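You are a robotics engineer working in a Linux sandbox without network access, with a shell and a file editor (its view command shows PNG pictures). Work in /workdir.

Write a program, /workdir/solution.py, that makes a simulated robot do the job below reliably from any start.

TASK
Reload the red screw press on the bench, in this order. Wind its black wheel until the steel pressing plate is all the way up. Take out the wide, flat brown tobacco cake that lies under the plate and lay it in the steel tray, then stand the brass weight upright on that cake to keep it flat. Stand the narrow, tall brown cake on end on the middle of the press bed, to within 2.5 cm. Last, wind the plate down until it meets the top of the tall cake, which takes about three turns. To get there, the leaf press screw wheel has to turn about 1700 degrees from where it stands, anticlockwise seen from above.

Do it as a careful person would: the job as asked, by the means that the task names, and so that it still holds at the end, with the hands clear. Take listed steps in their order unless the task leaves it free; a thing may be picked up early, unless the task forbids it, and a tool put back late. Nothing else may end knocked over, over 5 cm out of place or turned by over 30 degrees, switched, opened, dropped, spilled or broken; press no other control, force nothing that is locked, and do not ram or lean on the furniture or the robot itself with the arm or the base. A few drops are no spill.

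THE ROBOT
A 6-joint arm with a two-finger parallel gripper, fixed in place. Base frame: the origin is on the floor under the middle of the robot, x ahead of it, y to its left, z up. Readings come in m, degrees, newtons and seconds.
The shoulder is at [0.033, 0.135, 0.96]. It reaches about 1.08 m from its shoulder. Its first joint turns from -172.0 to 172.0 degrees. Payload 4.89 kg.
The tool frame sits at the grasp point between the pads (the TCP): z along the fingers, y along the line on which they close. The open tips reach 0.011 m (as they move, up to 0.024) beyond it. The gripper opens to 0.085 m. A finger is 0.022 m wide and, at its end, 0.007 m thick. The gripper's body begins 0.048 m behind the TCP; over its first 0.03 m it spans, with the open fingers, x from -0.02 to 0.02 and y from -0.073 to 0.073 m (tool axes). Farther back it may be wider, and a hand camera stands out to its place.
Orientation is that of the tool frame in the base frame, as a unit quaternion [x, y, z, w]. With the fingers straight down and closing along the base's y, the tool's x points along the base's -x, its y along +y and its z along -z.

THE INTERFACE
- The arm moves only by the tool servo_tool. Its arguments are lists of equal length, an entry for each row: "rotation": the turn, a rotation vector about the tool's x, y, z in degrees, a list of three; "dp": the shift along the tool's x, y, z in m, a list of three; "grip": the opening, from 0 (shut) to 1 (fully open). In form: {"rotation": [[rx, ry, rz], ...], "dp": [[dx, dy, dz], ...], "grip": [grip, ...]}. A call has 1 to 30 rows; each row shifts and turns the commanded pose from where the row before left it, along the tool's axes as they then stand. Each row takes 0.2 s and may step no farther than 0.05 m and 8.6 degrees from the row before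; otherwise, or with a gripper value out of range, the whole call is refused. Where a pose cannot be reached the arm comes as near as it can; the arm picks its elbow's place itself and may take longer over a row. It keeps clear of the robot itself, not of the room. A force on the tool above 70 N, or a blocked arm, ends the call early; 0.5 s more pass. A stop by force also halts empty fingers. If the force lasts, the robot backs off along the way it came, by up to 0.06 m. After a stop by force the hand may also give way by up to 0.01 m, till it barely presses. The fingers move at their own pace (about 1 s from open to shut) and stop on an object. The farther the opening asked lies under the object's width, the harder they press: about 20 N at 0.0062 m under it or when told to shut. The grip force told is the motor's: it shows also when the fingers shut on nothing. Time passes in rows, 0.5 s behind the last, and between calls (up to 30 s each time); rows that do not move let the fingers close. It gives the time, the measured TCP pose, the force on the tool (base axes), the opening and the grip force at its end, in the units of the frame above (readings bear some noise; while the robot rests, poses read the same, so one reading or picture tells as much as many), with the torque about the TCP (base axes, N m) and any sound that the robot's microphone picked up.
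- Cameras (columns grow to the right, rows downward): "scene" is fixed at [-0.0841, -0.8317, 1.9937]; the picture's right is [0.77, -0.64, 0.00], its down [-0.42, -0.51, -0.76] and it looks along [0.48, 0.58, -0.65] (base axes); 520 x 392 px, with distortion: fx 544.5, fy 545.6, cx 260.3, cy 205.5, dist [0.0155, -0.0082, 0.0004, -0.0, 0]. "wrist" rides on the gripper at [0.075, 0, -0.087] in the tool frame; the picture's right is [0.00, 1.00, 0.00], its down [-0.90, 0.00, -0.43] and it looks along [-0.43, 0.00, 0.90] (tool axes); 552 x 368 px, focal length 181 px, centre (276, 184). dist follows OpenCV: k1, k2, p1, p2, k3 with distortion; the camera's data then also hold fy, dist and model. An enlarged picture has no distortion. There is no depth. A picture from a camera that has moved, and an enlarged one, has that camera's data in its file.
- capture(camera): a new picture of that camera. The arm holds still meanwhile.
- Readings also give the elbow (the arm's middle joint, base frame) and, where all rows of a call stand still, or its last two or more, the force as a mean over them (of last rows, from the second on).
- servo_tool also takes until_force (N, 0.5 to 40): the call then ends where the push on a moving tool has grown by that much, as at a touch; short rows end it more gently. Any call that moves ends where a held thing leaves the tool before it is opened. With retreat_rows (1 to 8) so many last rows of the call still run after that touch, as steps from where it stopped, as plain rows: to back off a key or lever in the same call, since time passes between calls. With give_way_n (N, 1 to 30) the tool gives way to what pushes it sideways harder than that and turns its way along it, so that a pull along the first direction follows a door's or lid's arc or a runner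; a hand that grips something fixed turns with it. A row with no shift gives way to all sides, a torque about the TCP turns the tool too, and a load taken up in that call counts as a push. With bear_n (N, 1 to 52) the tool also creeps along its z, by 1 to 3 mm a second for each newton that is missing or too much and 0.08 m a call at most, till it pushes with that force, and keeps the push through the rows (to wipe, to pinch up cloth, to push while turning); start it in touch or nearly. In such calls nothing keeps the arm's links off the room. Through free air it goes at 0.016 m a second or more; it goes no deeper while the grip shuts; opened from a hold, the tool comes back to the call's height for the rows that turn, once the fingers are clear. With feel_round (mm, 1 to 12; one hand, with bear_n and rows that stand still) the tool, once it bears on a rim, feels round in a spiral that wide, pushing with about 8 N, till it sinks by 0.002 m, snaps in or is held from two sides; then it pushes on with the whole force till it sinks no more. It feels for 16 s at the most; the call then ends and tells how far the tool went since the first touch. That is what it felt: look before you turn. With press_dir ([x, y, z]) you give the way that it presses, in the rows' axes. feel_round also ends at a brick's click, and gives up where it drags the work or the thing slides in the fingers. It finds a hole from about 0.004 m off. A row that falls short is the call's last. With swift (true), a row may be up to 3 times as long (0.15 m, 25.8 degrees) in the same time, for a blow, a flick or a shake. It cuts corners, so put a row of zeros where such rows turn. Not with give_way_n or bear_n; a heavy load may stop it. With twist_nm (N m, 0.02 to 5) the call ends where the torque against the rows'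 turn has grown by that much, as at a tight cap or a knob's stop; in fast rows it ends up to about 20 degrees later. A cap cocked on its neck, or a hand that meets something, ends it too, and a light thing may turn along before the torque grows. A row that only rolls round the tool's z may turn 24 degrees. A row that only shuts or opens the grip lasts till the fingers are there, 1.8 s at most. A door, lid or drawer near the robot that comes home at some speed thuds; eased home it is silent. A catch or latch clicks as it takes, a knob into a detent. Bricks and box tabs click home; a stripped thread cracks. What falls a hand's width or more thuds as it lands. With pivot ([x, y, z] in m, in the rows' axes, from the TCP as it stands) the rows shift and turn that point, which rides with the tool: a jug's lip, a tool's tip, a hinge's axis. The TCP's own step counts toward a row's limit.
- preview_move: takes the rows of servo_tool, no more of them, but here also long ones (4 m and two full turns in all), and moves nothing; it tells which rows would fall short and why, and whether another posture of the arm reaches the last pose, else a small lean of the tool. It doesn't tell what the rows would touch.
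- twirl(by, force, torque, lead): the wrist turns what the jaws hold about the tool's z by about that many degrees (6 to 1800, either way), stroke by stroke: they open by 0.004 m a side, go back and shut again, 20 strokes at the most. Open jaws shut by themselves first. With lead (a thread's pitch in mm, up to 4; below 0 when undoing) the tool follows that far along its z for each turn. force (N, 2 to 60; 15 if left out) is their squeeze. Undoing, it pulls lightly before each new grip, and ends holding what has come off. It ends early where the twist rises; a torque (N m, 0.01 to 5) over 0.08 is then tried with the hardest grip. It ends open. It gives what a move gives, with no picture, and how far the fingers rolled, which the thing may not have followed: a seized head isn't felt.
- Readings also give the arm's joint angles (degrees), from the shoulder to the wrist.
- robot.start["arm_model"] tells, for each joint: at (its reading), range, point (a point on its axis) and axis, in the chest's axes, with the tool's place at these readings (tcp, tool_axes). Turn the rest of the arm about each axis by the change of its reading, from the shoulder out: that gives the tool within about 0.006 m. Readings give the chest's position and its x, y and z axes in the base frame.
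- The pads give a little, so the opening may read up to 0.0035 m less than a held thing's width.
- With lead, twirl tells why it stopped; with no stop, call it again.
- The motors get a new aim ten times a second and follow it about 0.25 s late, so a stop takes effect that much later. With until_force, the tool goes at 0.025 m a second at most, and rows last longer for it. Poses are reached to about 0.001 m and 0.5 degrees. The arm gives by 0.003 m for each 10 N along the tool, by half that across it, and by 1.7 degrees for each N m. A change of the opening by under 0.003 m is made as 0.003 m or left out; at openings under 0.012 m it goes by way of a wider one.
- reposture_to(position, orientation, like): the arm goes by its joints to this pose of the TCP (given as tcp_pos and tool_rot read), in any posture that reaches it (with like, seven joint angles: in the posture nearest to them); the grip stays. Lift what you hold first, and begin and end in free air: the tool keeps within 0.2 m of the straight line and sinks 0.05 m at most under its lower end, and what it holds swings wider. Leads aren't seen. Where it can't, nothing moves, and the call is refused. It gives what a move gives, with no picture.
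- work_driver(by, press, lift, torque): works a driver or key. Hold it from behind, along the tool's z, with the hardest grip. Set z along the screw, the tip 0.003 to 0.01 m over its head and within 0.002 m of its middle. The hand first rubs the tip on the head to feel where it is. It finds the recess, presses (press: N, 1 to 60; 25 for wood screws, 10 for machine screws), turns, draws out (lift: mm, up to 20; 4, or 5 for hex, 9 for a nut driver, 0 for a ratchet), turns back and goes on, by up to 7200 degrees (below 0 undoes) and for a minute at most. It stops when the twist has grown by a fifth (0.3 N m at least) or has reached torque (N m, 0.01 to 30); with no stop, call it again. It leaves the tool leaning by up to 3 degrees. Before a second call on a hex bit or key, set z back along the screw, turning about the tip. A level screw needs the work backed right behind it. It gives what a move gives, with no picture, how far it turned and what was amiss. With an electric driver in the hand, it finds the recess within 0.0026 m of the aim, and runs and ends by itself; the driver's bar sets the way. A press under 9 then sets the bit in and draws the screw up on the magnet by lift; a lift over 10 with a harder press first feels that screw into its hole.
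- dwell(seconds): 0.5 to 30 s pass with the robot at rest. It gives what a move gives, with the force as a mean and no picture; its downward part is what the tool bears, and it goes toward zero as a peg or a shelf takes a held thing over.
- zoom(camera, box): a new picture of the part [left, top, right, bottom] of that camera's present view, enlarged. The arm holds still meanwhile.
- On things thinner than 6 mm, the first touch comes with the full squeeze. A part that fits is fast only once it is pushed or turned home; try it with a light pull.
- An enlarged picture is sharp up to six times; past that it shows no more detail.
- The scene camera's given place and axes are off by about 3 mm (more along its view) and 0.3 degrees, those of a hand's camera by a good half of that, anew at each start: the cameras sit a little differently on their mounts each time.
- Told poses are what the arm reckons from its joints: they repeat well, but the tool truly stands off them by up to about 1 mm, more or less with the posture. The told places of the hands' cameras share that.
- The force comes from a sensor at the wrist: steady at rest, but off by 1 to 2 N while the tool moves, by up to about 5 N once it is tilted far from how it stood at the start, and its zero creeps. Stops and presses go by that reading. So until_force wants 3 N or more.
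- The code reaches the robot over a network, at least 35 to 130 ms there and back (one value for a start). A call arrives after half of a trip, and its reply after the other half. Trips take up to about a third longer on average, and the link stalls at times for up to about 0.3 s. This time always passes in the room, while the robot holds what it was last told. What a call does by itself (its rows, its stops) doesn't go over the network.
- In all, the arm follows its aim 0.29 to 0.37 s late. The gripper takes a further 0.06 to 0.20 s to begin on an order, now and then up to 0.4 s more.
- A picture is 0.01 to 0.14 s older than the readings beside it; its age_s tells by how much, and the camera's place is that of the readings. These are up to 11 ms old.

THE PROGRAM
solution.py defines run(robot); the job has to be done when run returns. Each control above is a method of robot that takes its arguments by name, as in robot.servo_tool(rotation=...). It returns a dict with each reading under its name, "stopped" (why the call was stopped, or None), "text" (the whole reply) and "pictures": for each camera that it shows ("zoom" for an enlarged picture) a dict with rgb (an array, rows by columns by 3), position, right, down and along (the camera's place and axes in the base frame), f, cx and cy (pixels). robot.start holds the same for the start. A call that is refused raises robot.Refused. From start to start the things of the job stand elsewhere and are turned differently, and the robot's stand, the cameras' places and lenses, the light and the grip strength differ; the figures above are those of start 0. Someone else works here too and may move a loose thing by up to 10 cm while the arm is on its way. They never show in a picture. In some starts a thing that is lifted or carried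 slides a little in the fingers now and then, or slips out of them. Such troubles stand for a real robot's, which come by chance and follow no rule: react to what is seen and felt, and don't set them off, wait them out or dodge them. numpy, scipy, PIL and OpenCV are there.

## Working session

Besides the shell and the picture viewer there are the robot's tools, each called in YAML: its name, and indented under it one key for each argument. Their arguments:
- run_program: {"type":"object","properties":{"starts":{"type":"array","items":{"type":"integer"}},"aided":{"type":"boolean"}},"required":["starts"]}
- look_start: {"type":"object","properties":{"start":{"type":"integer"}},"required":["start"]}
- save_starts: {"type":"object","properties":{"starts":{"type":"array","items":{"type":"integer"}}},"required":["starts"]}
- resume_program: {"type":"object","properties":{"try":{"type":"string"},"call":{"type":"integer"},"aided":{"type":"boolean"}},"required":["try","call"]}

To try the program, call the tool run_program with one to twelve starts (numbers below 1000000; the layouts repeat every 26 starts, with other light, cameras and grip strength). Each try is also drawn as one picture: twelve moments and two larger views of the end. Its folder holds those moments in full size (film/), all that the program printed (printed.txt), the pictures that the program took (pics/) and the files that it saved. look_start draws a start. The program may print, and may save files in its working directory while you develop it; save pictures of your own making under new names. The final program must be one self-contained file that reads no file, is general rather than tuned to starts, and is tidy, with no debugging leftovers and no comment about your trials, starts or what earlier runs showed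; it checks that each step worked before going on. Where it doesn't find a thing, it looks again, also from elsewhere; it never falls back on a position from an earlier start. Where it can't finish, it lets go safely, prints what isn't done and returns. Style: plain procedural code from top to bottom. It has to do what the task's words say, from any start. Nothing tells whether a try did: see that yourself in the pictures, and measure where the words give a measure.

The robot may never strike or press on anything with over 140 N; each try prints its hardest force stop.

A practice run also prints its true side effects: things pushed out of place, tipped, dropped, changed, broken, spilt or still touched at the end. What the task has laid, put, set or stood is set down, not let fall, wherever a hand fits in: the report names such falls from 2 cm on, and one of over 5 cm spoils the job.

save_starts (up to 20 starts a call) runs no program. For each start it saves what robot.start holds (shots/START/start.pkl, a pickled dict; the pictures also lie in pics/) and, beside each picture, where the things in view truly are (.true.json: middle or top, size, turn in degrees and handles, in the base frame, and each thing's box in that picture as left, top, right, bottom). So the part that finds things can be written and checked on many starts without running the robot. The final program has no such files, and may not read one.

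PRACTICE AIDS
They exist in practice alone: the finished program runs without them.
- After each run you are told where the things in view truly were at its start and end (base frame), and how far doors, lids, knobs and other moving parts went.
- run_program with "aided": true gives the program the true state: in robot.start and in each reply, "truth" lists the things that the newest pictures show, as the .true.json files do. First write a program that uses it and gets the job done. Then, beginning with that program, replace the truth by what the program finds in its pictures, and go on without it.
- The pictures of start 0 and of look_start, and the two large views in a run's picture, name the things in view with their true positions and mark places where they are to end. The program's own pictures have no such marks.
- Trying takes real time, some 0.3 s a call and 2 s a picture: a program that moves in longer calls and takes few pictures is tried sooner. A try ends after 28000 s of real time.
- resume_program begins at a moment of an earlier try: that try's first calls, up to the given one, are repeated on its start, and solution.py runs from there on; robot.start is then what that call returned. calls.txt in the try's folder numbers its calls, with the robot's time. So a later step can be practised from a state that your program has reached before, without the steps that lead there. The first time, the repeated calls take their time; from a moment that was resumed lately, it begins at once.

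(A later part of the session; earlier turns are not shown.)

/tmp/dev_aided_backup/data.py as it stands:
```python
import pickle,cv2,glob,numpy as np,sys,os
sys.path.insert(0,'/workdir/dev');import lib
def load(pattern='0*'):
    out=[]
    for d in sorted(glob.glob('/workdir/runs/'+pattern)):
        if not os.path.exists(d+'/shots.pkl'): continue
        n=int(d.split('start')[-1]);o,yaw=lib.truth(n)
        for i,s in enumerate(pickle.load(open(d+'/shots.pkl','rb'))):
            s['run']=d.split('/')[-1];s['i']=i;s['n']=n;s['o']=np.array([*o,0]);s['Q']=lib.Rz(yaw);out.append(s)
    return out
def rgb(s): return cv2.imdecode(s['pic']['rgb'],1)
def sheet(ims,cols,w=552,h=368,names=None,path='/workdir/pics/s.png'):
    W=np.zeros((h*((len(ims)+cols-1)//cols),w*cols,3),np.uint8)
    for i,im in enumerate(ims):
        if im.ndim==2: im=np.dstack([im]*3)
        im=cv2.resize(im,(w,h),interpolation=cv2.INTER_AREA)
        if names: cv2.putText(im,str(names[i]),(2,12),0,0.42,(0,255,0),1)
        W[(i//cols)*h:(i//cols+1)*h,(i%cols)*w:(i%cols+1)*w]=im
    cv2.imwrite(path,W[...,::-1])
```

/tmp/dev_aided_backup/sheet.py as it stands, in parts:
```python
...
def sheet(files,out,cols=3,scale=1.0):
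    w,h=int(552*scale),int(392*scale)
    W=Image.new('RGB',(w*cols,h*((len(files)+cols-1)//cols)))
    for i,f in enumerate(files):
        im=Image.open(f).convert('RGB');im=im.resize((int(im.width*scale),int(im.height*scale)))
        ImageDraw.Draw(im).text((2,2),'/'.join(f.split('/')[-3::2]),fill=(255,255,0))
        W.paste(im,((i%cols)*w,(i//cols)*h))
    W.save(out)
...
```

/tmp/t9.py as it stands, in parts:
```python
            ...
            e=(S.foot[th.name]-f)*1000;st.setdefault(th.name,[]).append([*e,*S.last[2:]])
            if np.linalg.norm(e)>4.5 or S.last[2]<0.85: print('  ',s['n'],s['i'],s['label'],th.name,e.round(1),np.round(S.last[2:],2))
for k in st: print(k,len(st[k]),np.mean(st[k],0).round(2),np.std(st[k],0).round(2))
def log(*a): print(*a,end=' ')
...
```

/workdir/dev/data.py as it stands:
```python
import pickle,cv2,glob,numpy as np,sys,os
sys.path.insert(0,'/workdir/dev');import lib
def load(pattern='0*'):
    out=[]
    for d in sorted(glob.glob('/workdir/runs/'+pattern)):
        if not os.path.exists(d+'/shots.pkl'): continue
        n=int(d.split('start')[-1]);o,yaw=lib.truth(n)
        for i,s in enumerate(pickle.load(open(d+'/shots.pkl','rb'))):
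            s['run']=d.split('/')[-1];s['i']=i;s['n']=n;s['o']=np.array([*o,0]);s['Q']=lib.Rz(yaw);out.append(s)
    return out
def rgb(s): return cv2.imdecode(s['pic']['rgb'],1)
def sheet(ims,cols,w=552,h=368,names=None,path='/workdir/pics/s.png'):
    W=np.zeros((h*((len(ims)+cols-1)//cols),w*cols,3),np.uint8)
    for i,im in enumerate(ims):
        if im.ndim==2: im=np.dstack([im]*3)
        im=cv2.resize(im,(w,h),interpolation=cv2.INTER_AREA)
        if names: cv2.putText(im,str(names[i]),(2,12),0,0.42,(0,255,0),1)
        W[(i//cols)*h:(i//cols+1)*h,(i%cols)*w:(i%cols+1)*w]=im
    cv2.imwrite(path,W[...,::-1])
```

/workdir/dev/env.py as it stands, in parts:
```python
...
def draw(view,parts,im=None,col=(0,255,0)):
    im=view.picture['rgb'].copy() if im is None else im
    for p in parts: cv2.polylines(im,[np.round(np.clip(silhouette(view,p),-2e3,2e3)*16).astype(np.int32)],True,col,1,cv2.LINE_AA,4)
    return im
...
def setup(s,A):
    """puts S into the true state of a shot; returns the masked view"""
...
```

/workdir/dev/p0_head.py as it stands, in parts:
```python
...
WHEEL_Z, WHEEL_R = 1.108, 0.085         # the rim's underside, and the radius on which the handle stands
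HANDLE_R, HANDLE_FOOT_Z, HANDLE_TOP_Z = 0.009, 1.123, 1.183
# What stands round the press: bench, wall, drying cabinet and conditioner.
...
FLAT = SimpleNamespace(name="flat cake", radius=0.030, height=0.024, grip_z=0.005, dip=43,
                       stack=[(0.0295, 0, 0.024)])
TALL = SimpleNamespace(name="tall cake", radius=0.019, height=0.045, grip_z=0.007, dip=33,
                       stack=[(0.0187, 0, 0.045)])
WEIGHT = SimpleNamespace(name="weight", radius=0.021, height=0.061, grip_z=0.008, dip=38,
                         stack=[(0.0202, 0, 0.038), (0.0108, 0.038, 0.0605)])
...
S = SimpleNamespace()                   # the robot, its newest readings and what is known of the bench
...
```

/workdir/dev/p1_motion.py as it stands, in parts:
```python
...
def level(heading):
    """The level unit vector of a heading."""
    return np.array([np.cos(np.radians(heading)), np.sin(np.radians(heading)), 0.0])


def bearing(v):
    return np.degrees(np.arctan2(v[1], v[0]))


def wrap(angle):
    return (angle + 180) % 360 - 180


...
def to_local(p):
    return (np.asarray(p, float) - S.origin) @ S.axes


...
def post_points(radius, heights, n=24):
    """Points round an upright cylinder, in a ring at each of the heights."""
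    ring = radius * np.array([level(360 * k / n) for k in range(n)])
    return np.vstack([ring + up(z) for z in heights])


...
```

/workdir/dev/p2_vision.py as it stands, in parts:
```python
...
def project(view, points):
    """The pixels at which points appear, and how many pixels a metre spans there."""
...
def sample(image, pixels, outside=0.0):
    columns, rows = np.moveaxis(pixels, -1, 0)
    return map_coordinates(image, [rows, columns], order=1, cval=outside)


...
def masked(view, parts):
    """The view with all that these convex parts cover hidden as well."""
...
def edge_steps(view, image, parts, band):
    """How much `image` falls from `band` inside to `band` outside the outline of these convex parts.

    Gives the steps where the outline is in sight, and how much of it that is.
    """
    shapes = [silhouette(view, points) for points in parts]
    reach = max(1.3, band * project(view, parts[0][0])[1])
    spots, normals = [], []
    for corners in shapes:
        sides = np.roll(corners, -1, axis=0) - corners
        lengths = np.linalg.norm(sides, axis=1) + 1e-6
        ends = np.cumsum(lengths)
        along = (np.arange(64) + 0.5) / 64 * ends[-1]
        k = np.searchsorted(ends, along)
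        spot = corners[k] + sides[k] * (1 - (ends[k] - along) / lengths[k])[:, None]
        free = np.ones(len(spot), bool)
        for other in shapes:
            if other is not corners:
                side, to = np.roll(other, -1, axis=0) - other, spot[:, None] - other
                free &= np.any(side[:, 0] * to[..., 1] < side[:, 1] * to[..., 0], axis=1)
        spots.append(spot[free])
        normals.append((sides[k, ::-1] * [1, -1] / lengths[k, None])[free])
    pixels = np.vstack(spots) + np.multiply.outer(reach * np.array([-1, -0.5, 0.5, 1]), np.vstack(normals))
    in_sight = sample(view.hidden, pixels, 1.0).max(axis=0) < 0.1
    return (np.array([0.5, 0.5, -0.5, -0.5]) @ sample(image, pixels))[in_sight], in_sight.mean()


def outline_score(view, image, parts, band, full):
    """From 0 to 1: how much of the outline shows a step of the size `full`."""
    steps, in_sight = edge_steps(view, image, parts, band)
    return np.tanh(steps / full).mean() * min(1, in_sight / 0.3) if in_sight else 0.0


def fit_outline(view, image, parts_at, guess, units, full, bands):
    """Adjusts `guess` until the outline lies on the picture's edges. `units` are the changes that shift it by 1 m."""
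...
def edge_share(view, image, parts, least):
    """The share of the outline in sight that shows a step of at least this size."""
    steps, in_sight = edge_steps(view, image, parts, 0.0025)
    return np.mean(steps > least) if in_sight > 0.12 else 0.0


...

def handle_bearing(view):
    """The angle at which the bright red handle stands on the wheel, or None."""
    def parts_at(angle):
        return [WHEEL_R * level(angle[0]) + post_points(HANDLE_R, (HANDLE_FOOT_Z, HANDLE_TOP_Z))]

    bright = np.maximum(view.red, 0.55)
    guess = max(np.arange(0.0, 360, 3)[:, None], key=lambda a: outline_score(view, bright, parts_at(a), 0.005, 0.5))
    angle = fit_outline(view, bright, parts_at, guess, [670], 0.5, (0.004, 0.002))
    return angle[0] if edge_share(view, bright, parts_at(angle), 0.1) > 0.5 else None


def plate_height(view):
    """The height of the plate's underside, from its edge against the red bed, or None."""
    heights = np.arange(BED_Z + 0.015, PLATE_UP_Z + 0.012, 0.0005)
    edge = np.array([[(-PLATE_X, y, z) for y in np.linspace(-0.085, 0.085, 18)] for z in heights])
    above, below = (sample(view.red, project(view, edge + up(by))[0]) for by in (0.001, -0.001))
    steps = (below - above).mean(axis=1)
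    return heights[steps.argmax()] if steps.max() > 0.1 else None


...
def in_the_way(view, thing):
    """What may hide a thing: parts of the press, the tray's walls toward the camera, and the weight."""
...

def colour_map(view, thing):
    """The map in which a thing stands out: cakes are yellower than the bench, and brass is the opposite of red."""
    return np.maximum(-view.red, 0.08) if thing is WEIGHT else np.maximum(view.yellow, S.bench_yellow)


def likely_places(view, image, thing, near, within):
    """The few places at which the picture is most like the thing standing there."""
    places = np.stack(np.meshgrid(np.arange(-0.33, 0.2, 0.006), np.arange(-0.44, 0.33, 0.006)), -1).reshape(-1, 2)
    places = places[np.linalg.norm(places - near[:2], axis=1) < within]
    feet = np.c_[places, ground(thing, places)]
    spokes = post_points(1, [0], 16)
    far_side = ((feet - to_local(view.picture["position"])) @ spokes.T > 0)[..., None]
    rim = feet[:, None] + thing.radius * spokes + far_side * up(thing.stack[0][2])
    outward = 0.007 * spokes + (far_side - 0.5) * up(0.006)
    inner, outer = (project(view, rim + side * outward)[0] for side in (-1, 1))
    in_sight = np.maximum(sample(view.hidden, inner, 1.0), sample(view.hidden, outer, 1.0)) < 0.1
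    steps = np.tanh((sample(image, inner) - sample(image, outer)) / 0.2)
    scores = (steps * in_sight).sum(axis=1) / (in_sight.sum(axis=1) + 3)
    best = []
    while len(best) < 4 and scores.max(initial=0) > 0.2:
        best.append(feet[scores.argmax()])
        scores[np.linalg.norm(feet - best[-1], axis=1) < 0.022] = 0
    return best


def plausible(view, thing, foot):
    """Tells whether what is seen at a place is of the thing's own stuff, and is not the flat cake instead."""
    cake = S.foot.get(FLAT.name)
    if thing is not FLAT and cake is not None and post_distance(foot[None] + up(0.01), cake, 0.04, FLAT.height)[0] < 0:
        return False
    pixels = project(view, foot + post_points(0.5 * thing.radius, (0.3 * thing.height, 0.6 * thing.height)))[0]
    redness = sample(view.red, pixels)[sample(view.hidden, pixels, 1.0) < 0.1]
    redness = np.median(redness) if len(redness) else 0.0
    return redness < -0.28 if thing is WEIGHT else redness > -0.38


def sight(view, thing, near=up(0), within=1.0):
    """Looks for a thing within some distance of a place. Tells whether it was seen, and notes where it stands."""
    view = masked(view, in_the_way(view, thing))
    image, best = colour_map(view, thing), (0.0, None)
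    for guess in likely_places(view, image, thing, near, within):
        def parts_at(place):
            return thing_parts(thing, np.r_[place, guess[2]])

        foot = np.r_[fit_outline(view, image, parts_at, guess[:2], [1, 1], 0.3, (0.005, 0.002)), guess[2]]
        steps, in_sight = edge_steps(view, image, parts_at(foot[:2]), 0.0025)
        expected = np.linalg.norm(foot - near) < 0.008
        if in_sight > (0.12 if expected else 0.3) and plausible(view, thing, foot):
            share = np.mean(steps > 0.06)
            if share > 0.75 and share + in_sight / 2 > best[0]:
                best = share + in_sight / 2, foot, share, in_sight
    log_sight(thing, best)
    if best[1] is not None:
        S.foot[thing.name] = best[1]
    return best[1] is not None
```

View /workdir/pics/s.png

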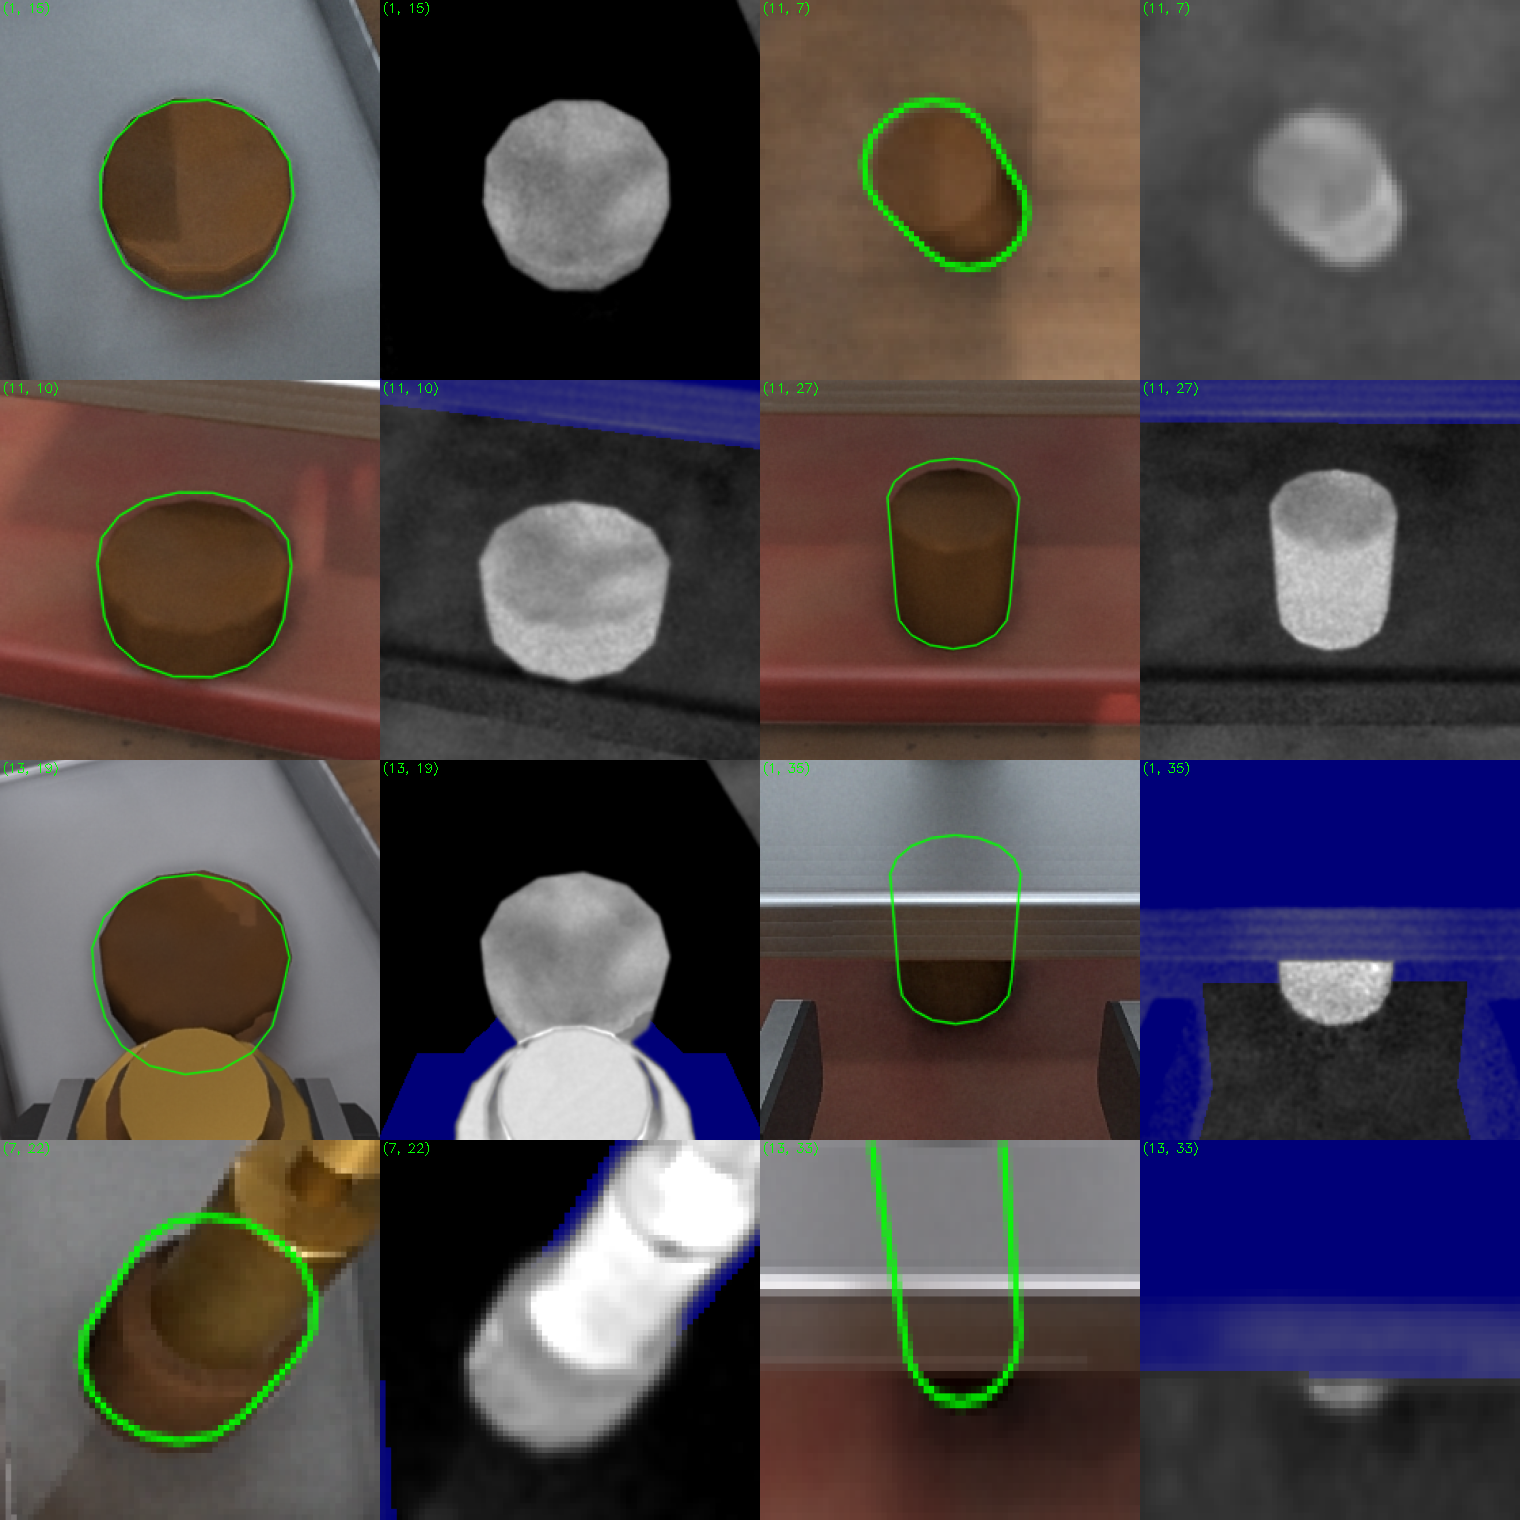

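```bash
cd /workdir; cat > /tmp/t11.py <<'E'
exec(open('/workdir/dev/env.py').read())
A=load('009*');ims=[]
for th in (FLAT,TALL):
  L=[s for s in A if s['label'] in('at '+th.name,'find '+th.name) and s['cam']=='zoom']
  for s in L: v=setup(s,A);s['v']=masked(v,in_the_way(v,th));s['f']=S.foot[th.name].copy();s['im']=np.maximum(s['v'].yellow,0.2)
  for kind in (0,1):
    def parts(x,f):
        if kind==0: return [f+post_points(x[0],(x[1],x[2]),16)]
        return [f+np.vstack([post_points(x[0],(x[1],x[2]),16),post_points(x[3],[th.height],16),post_points(x[4],[0],16)])]
    x=np.array([th.radius-.001,.002,th.height-.002]+[th.radius-.004]*2*kind)
    for it in range(2):
        for s in L:
            S.origin,S.axes=s['o'],s['Q'];s['f'][:2]=fit_outline(s['v'],s['im'],lambda p:parts(x,np.r_[p,s['f'][2]]),s['f'][:2],[1,1],0.3,(0.003,0.002))
        def sc(x):
            t=0
            for s in L:
                S.origin,S.axes=s['o'],s['Q'];t-=outline_score(s['v'],s['im'],parts(x,s['f']),0.0015,0.3)
            return t/len(L)
        r=minimize(sc,x,method='Nelder-Mead',options=dict(initial_simplex=np.vstack([x,x+np.eye(len(x))*.002]),maxfev=100));x=r.x;print(th.name,x,r.fun)
E
python3 /tmp/t11.py
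```

```text
flat cake [0.0286 0.0011 0.0225] -0.6709309630633186
flat cake [0.0286 0.0009 0.0227] -0.6725466105530454
flat cake [0.0287 0.0011 0.0222 0.0274 0.0274] -0.6729013880114715
flat cake [0.0287 0.001  0.0223 0.0273 0.0276] -0.6735461166832142
tall cake [0.0182 0.0019 0.0435] -0.7018439310537534
tall cake [0.0182 0.0018 0.0436] -0.7049786150867062
tall cake [0.0182 0.0019 0.0434 0.0163 0.0156] -0.7022262380376993
tall cake [0.0182 0.0018 0.0436 0.0167 0.0156] -0.7059674388361422
```

```bash
cd /workdir; sed -i 's/stack=\[(0.0295, 0, 0.024)\]/stack=[(0.0286, 0.001, 0.0227)]/; s/stack=\[(0.0187, 0, 0.045)\]/stack=[(0.0182, 0.0018, 0.0436)]/' dev/p0_head.py; sed -i 's/steps, in_sight = edge_steps(view, image, parts_at(foot\[:2\]), 0.0025)/steps, in_sight = edge_steps(view, image, parts_at(foot[:2]), 0.0035)/' dev/p2_vision.py; python3 /tmp/t9.py | grep -v -E "^tray|^press"; cat > /tmp/t14.py <<'E'
exec(open('/workdir/dev/env.py').read())
A=load('00[89]*');ims=[]
L=[s for s in A if s['label']=='handle' and s['cam']=='zoom']
for s in L:
    v=setup(s,A);a=handle_bearing(v);a0=1710-s['truth']['leaf press screw wheel']['now'];print(s['n'],wrap(a-a0) if a else None,to_local(s['truth']['leaf press screw wheel']['handles'][0]))
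    P=WHEEL_R*level(a0)+post_points(HANDLE_R,(HANDLE_FOOT_Z,HANDLE_TOP_Z));c,sc=project(v,P.mean(0));r=int(sc*0.05);x,y=c.astype(int)
    if len(ims)<16 and s['n'] in (7,11,20,9):
      for J in (draw(v,[P]),np.dstack([np.clip(v.red*150,0,255)]*3).astype(np.uint8)): ims.append(J[max(0,y-r):y+r,max(0,x-r):x+r].copy())
sheet(ims,4,380,380)
E
python3 /tmp/t14.py
```

```text
{'008_start20': np.float32(0.28818935), '009_start0': np.float32(0.25088143), '009_start1': np.float32(0.22801581), '009_start11': np.float32(0.2603597), '009_start13': np.float32(0.24647284), '009_start2': np.float32(0.19333765), '009_start22': np.float32(0.22572999), '009_start7': np.float32(0.27767676), '009_start9': np.float32(0.30518442)}
MISS 20 4 survey flat cake [0.   0.   0.85]
MISS 20 5 survey flat cake [0.   0.   0.85]
MISS 20 25 survey flat cake [-0.05  -0.27   0.824]
MISS 20 26 survey flat cake [-0.05  -0.27   0.824]
MISS 0 9 near flat cake flat cake [ 0.041 -0.049  0.85 ]
MISS 0 10 find flat cake flat cake [ 0.041 -0.049  0.85 ]
MISS 1 16 survey flat cake [-0.05  -0.27   0.824]
   1 24 near weight weight [-0.1 -0.7  0. ] [0.81 1.  ]
MISS 1 35 find tall cake tall cake [0.   0.   0.85]
MISS 1 39 survey tall cake [0.   0.   0.85]
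   11 6 plate flat cake [-4.5 -1.7  0. ] [1.   0.77]
MISS 11 16 survey flat cake [-0.0495 -0.2701  0.824 ]
MISS 11 22 survey flat cake [-0.0488 -0.2694  0.824 ]
   11 22 survey weight [-6.5  0.9  0. ] [1. 1.]
   11 30 loaded tall cake [-5.1 -1.3  0. ] [1.   0.78]
   11 32 end tall cake [-5.3 -1.2  0. ] [1.   0.39]
MISS 11 33 survey flat cake [-0.0488 -0.2694  0.824 ]
MISS 11 33 survey tall cake [0.   0.   0.85]
   11 33 survey weight [-7.1  1.4  0. ] [1. 1.]
   13 5 survey flat cake [-5.  -0.3  0. ] [1.   0.62]
   13 6 plate flat cake [-5.6  0.3  0. ] [1.  0.8]
MISS 13 16 survey flat cake [-0.0495 -0.2701  0.824 ]
   13 22 survey flat cake [-1.2  0.6  0. ] [0.79 0.61]
   13 22 survey weight [-4.6  2.3  0. ] [1. 1.]
   13 30 loaded tall cake [-6.4 -0.2  0. ] [1.   0.78]
   13 32 end tall cake [-5.3 -0.6  0. ] [1.   0.38]
MISS 13 33 survey flat cake [-0.0495 -0.2701  0.824 ]
MISS 13 33 survey tall cake [0.0007 0.0007 0.85  ]
   13 33 survey weight [-4.1  1.9  0. ] [1. 1.]
MISS 2 9 near flat cake flat cake [0.0544 0.0375 0.85  ]
MISS 2 10 find flat cake flat cake [0.0544 0.0375 0.85  ]
MISS 22 16 survey flat cake [-0.0474 -0.2708  0.824 ]
MISS 22 22 survey flat cake [-0.0474 -0.2708  0.824 ]
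MISS 22 32 find tall cake tall cake [ 0.0014 -0.      0.85  ]
MISS 22 36 survey flat cake [-0.0474 -0.2708  0.824 ]
MISS 22 36 survey tall cake [ 0.0014 -0.      0.85  ]
MISS 7 16 survey flat cake [-0.05  -0.271  0.824]
MISS 7 36 survey tall cake [0.   0.   0.85]
MISS 9 9 near flat cake flat cake [0.   0.   0.85]
MISS 9 16 survey flat cake [-0.0495 -0.2701  0.824 ]
   9 22 survey flat cake [ 6.1 -3.4  0. ] [0.91 0.55]
MISS 9 29 find tall cake tall cake [-0.0007  0.0007  0.85  ]
   9 33 survey flat cake [ 5.6 -3.2  0. ] [0.97 0.56]
MISS 9 33 survey tall cake [-0.0007  0.0007  0.85  ]
tall cake 87 [-0.49 -1.04  0.    1.    0.9 ] [2.09 0.7  0.   0.01 0.21]
weight 63 [-0.13 -0.66  0.    0.99  0.98] [2.28 0.97 0.   0.03 0.07]
flat cake 81 [-0.69 -1.01  0.    0.99  0.66] [2.14 0.96 0.   0.03 0.21]
20 0.1306250000000091 [0.084 0.015 1.154]
20 -2.6807031250000364 [ 0.    -0.085  1.154]
0 -2.1070703125000136 [0.084 0.015 1.154]
1 -1.3062109374999977 [0.084 0.015 1.154]
1 -1.326914062500009 [ 0.    -0.085  1.154]
11 -1.0863671875000023 [0.0841 0.0148 1.154 ]
11 -2.288828125000009 [ 0.     -0.0849  1.154 ]
13 0.6645312500000102 [0.0827 0.0148 1.154 ]
13 -3.4894140625001455 [-0.     -0.0849  1.154 ]
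2 None [0.0827 0.0148 1.154 ]
22 -1.2721875000000011 [0.0834 0.0141 1.154 ]
22 -0.41613281250010914 [-0.     -0.0849  1.154 ]
7 -0.3954296875000125 [0.084 0.015 1.154]
7 0.78515625 [ 0.    -0.085  1.154]
9 -0.30382812499999545 [0.0834 0.0141 1.154 ]
9 1.2771874999998545 [-0.     -0.0849  1.154 ]
```

View /workdir/pics/s.png

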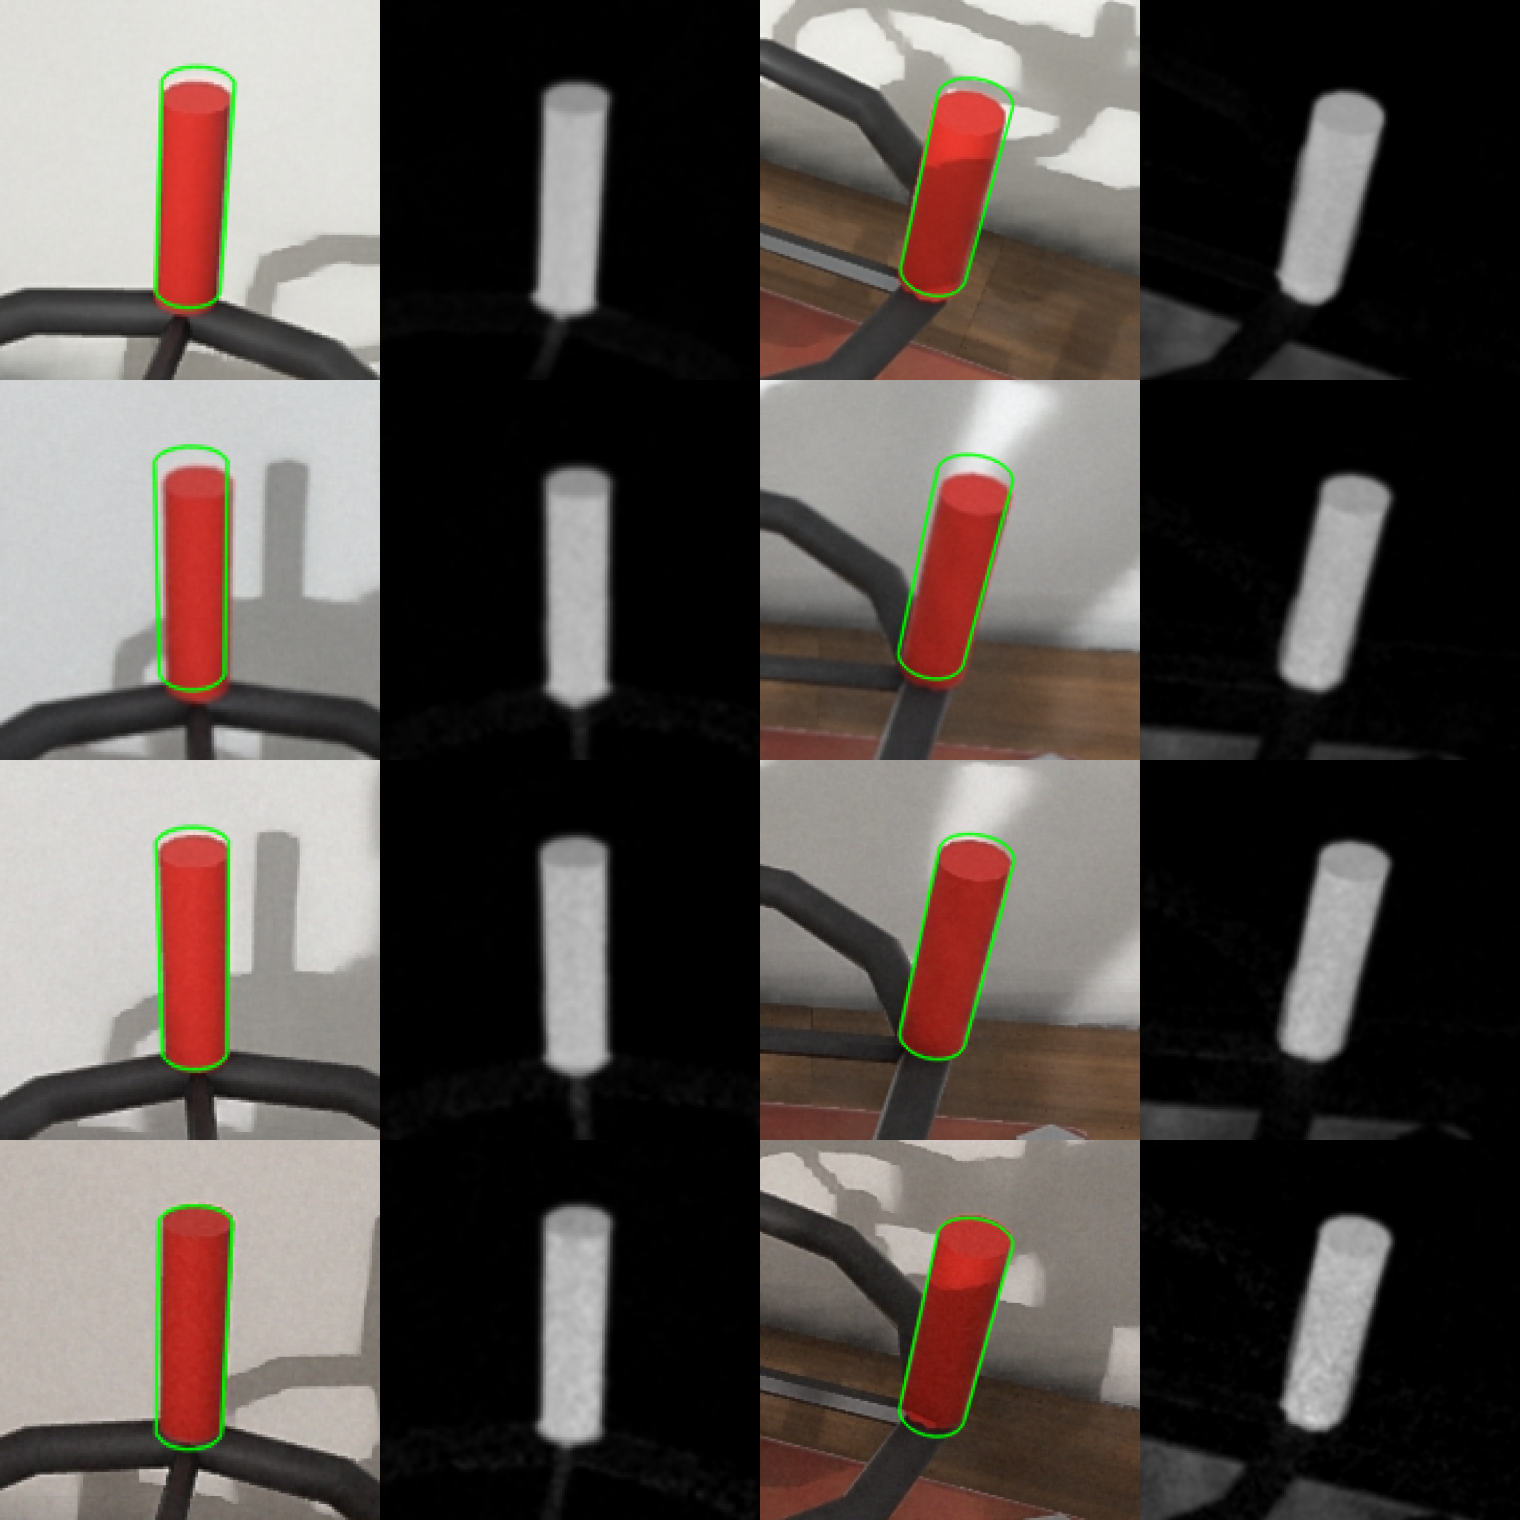

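```bash
cd /workdir; python3 - <<'E'
v=open('dev/p2_vision.py').read()
a=v.index('def handle_bearing');b=v.index('def plate_height')
v=v[:a]+'''def handle_bearing(view):
    """The angle at which the bright red handle stands on the wheel, or None."""
    def parts_at(place):
        return [np.r_[place, 0] + post_points(HANDLE_R - 0.0005, (HANDLE_FOOT_Z, HANDLE_TOP_Z))]

    bright = np.maximum(view.red, 0.55)
    guess = max(post_points(WHEEL_R, [0], 120)[:, :2], key=lambda p: outline_score(view, bright, parts_at(p), 0.008, 0.5))
    place = fit_outline(view, bright, parts_at, guess, [1, 1], 0.5, (0.006, 0.003))
    seen = edge_share(view, bright, parts_at(place), 0.1) > 0.6 and abs(np.linalg.norm(place) - WHEEL_R) < 0.012
    return bearing(place) if seen else None


'''+v[b:]
open('dev/p2_vision.py','w').write(v)
E
sed -i 's/0.009, 1.123, 1.183/0.009, 1.121, 1.18/' dev/p0_head.py; python3 /tmp/t14.py | cut -c1-12 | tr '\n' ' '; sed -i 's/for n,i,th in .*/for n,i,th in [(1,16,FLAT),(11,16,FLAT),(11,22,FLAT),(9,16,FLAT),(22,22,FLAT),(13,33,FLAT)]:/' /tmp/t13.py; python3 /tmp/t13.py
```

```text
20 -0.025497 20 -0.744743 0 -2.5117817 1 -1.2428081 1 1.04321288 11 -1.029222 11 -2.165308 13 0.3128393 13 -1.654239 2 0.07981802 22 -1.038012 22 1.9130019 7 -0.3111196 7 1.22657132 9 0.18891847 9 3.58921081 1 16 0.23 [-0.0013  0.0011  0.    ] 1.0 [0.   0.01 0.08 0.17] True 1
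11 16 0.26 [-0.0056  0.0058  0.    ] 1.0 [0.   0.   0.01 0.15] True 1
11 22 0.26 [-0.0009 -0.0015  0.    ] 0.609375 [0.   0.   0.12 0.14] True 1
9 16 0.31 [ 0.0026 -0.0025  0.    ] 1.0 [0.   0.01 0.14 0.21] True 1
22 22 0.23 [ 0.0035 -0.0014  0.    ] 0.65625 [0.   0.   0.12 0.16] True 1
13 33 0.25 [-0.0012 -0.0022  0.    ] 0.625 [0.   0.02 0.11 0.16] True 1
```

View /workdir/pics/s.png

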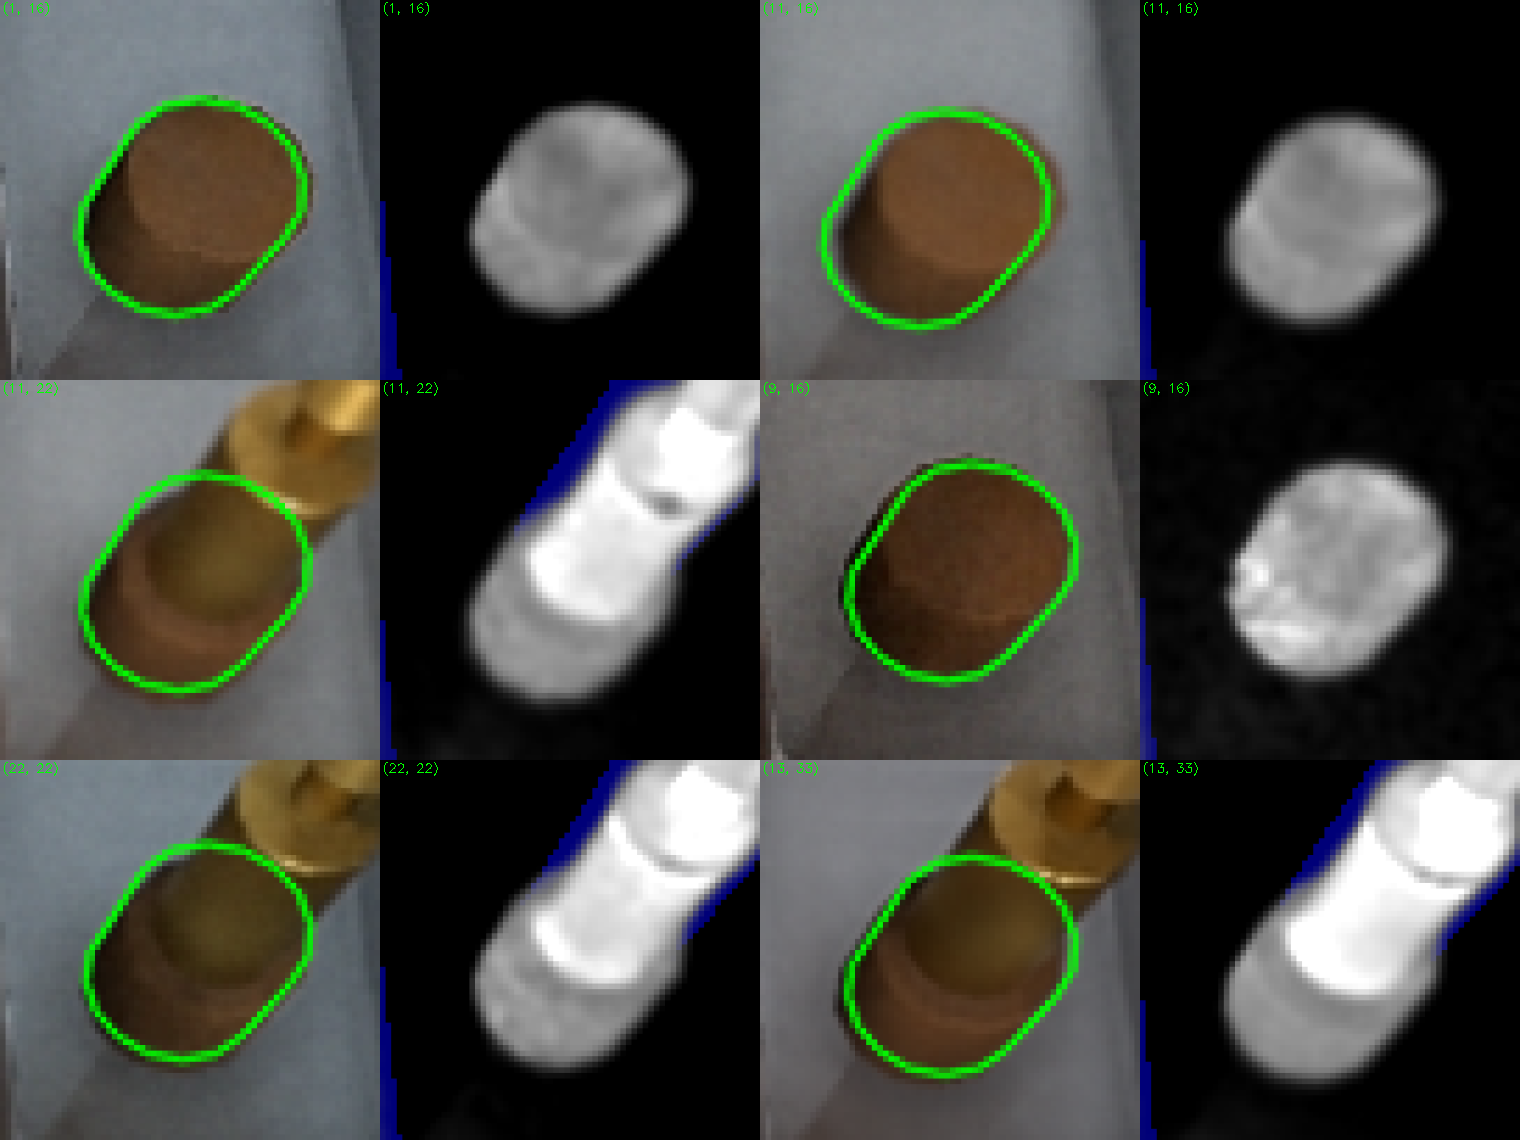

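```bash
cd /workdir; python3 - <<'E'
v=open('dev/p2_vision.py').read()
a=v.index('def colour_map');b=v.index('def likely_places')
v=v[:a]+'''def colour_map(view, thing):
    """The map in which a thing stands out: cakes are yellower than the bench, and brass is the opposite of red."""
    return np.maximum(-view.red, 0.08) if thing is WEIGHT else np.maximum(view.yellow, S.bench_yellow - 0.15)


'''+v[b:]
v=v.replace('reach = max(1.3, band * project(view, parts[0][0])[1])','reach = max(band * project(view, parts[0][0])[1], min(700 * band, 2.5))')
v=v.replace('''    redness = sample(view.red, pixels)[sample(view.hidden, pixels, 1.0) < 0.1]
    redness = np.median(redness) if len(redness) else 0.0
    return redness < -0.28 if thing is WEIGHT else redness > -0.38
''','''    pixels = pixels[sample(view.hidden, pixels, 1.0) < 0.1]
    if len(pixels) == 0:
        return False
    red, yellow = (np.median(sample(image, pixels)) for image in (view.red, view.yellow))
    S.dbg = red, yellow - S.bench_yellow
    return yellow > S.bench_yellow + 0.12 and (red < -0.28 if thing is WEIGHT else red > -0.38)
''')
v=v.replace('''    pixels = project(view, foot + post_points(0.5 * thing.radius, (0.3 * thing.height, 0.6 * thing.height)))[0]
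''','''    pixels = project(view, foot + post_points(0.75 * thing.radius, np.linspace(0.1, 0.6, 3) * thing.height))[0]
''')
v=v.replace('''    steps = np.tanh((sample(image, inner) - sample(image, outer)) / 0.2)
''','''    steps = np.tanh((sample(image, inner) - sample(image, outer)) / 0.2)
    steps *= sample(view.yellow, inner) > S.bench_yellow + 0.1
''')
v=v.replace("best = share + in_sight / 2, foot, share, in_sight","best = share + in_sight / 2, foot, share, in_sight, *S.dbg")
open('dev/p2_vision.py','w').write(v)
E
sed -i 's/or S.last\[2\]<0.85/or S.last[2]<0.9/; s/np.std(st\[k\],0).round(2))/np.std(st[k],0).round(2),np.min(st[k],0).round(2),np.max(st[k],0).round(2))/' /tmp/t9.py; python3 /tmp/t9.py | grep -v -E "^tray|^press"
```

```text
{'008_start20': np.float32(0.28818935), '009_start0': np.float32(0.25088143), '009_start1': np.float32(0.22801581), '009_start11': np.float32(0.2603597), '009_start13': np.float32(0.24647284), '009_start2': np.float32(0.19333765), '009_start22': np.float32(0.22572999), '009_start7': np.float32(0.27767676), '009_start9': np.float32(0.30518442)}
MISS 20 4 survey flat cake [0.   0.   0.85]
MISS 20 5 survey flat cake [0.   0.   0.85]
   20 11 survey flat cake [-4.4 -1.4  0. ] [ 1.    0.39 -0.09  0.25]
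MISS 0 9 near flat cake flat cake [ 0.041 -0.049  0.85 ]
MISS 0 10 find flat cake flat cake [ 0.041 -0.049  0.85 ]
MISS 1 9 near flat cake flat cake [0.   0.   0.85]
   1 24 near weight weight [-0.1 -0.7  0. ] [ 0.81  1.   -0.48  0.47]
MISS 1 35 find tall cake tall cake [0.   0.   0.85]
MISS 1 39 survey tall cake [0.   0.   0.85]
   11 6 plate flat cake [-4.8 -1.7  0. ] [ 1.    0.77 -0.16  0.36]
   11 16 survey flat cake [-5.8  1.8  0. ] [ 1.    1.   -0.08  0.22]
   11 22 survey weight [-6.5  0.8  0. ] [ 1.    1.   -0.45  0.48]
   11 30 loaded tall cake [-6.7 -1.2  0. ] [ 1.    0.78 -0.21  0.46]
   11 32 end tall cake [-6.2 -1.1  0. ] [ 1.    0.39 -0.09  0.36]
MISS 11 33 survey tall cake [0.   0.   0.85]
   11 33 survey weight [-7.2  1.5  0. ] [ 1.    1.   -0.45  0.47]
   13 5 survey flat cake [-5.4 -0.5  0. ] [ 1.    0.62 -0.15  0.39]
   13 6 plate flat cake [-5.8  0.4  0. ] [ 1.    0.8  -0.17  0.39]
   13 7 survey flat cake [-5.3 -0.4  0. ] [ 1.    0.64 -0.14  0.35]
   13 8 at flat cake flat cake [-4.6 -0.1  0. ] [ 1.    0.5  -0.19  0.42]
   13 16 survey flat cake [-5.1  1.4  0. ] [ 1.    1.   -0.08  0.22]
   13 22 survey weight [-4.6  2.3  0. ] [ 1.    1.   -0.47  0.51]
   13 29 find tall cake tall cake [-4.5 -0.4  0. ] [ 1.    0.34 -0.16  0.41]
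   13 30 loaded tall cake [-7.  -0.1  0. ] [ 1.    0.78 -0.19  0.43]
   13 32 end tall cake [-6.6 -0.3  0. ] [1.   0.39 0.1  0.26]
MISS 13 33 survey tall cake [0.0007 0.0007 0.85  ]
   13 33 survey weight [-4.3  1.9  0. ] [ 1.    1.   -0.49  0.52]
MISS 2 9 near flat cake flat cake [0.0544 0.0375 0.85  ]
MISS 2 10 find flat cake flat cake [0.0544 0.0375 0.85  ]
MISS 22 9 near flat cake flat cake [0.   0.   0.85]
MISS 22 32 find tall cake tall cake [ 0.0014 -0.      0.85  ]
MISS 22 36 survey tall cake [ 0.0014 -0.      0.85  ]
MISS 7 36 survey tall cake [0.   0.   0.85]
MISS 9 9 near flat cake flat cake [0.   0.   0.85]
   9 22 survey flat cake [ 5.1 -2.3  0. ] [ 1.    0.52 -0.14  0.31]
MISS 9 29 find tall cake tall cake [-0.0007  0.0007  0.85  ]
   9 33 survey flat cake [ 5.2 -2.3  0. ] [ 1.    0.5  -0.11  0.27]
MISS 9 33 survey tall cake [-0.0007  0.0007  0.85  ]
tall cake 87 [-0.63 -1.05  0.    1.    0.9  -0.12  0.3 ] [2.24 0.7  0.   0.   0.21 0.05 0.07] [-7.01 -2.88  0.    0.98  0.31 -0.23  0.21] [3.19 0.24 0.   1.   1.   0.1  0.46]
weight 63 [-0.14 -0.64  0.    0.99  0.98 -0.48  0.49] [2.29 0.98 0.   0.03 0.07 0.02 0.02] [-7.21 -2.73  0.    0.81  0.75 -0.53  0.46] [ 4.1   2.3   0.    1.    1.   -0.45  0.59]
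flat cake 92 [-1.17 -0.92  0.    1.    0.69 -0.13  0.3 ] [2.23 1.02 0.   0.01 0.21 0.04 0.07] [-5.83 -3.21  0.    0.92  0.17 -0.23  0.21] [ 5.15  1.76  0.    1.    1.   -0.07  0.5 ]
```

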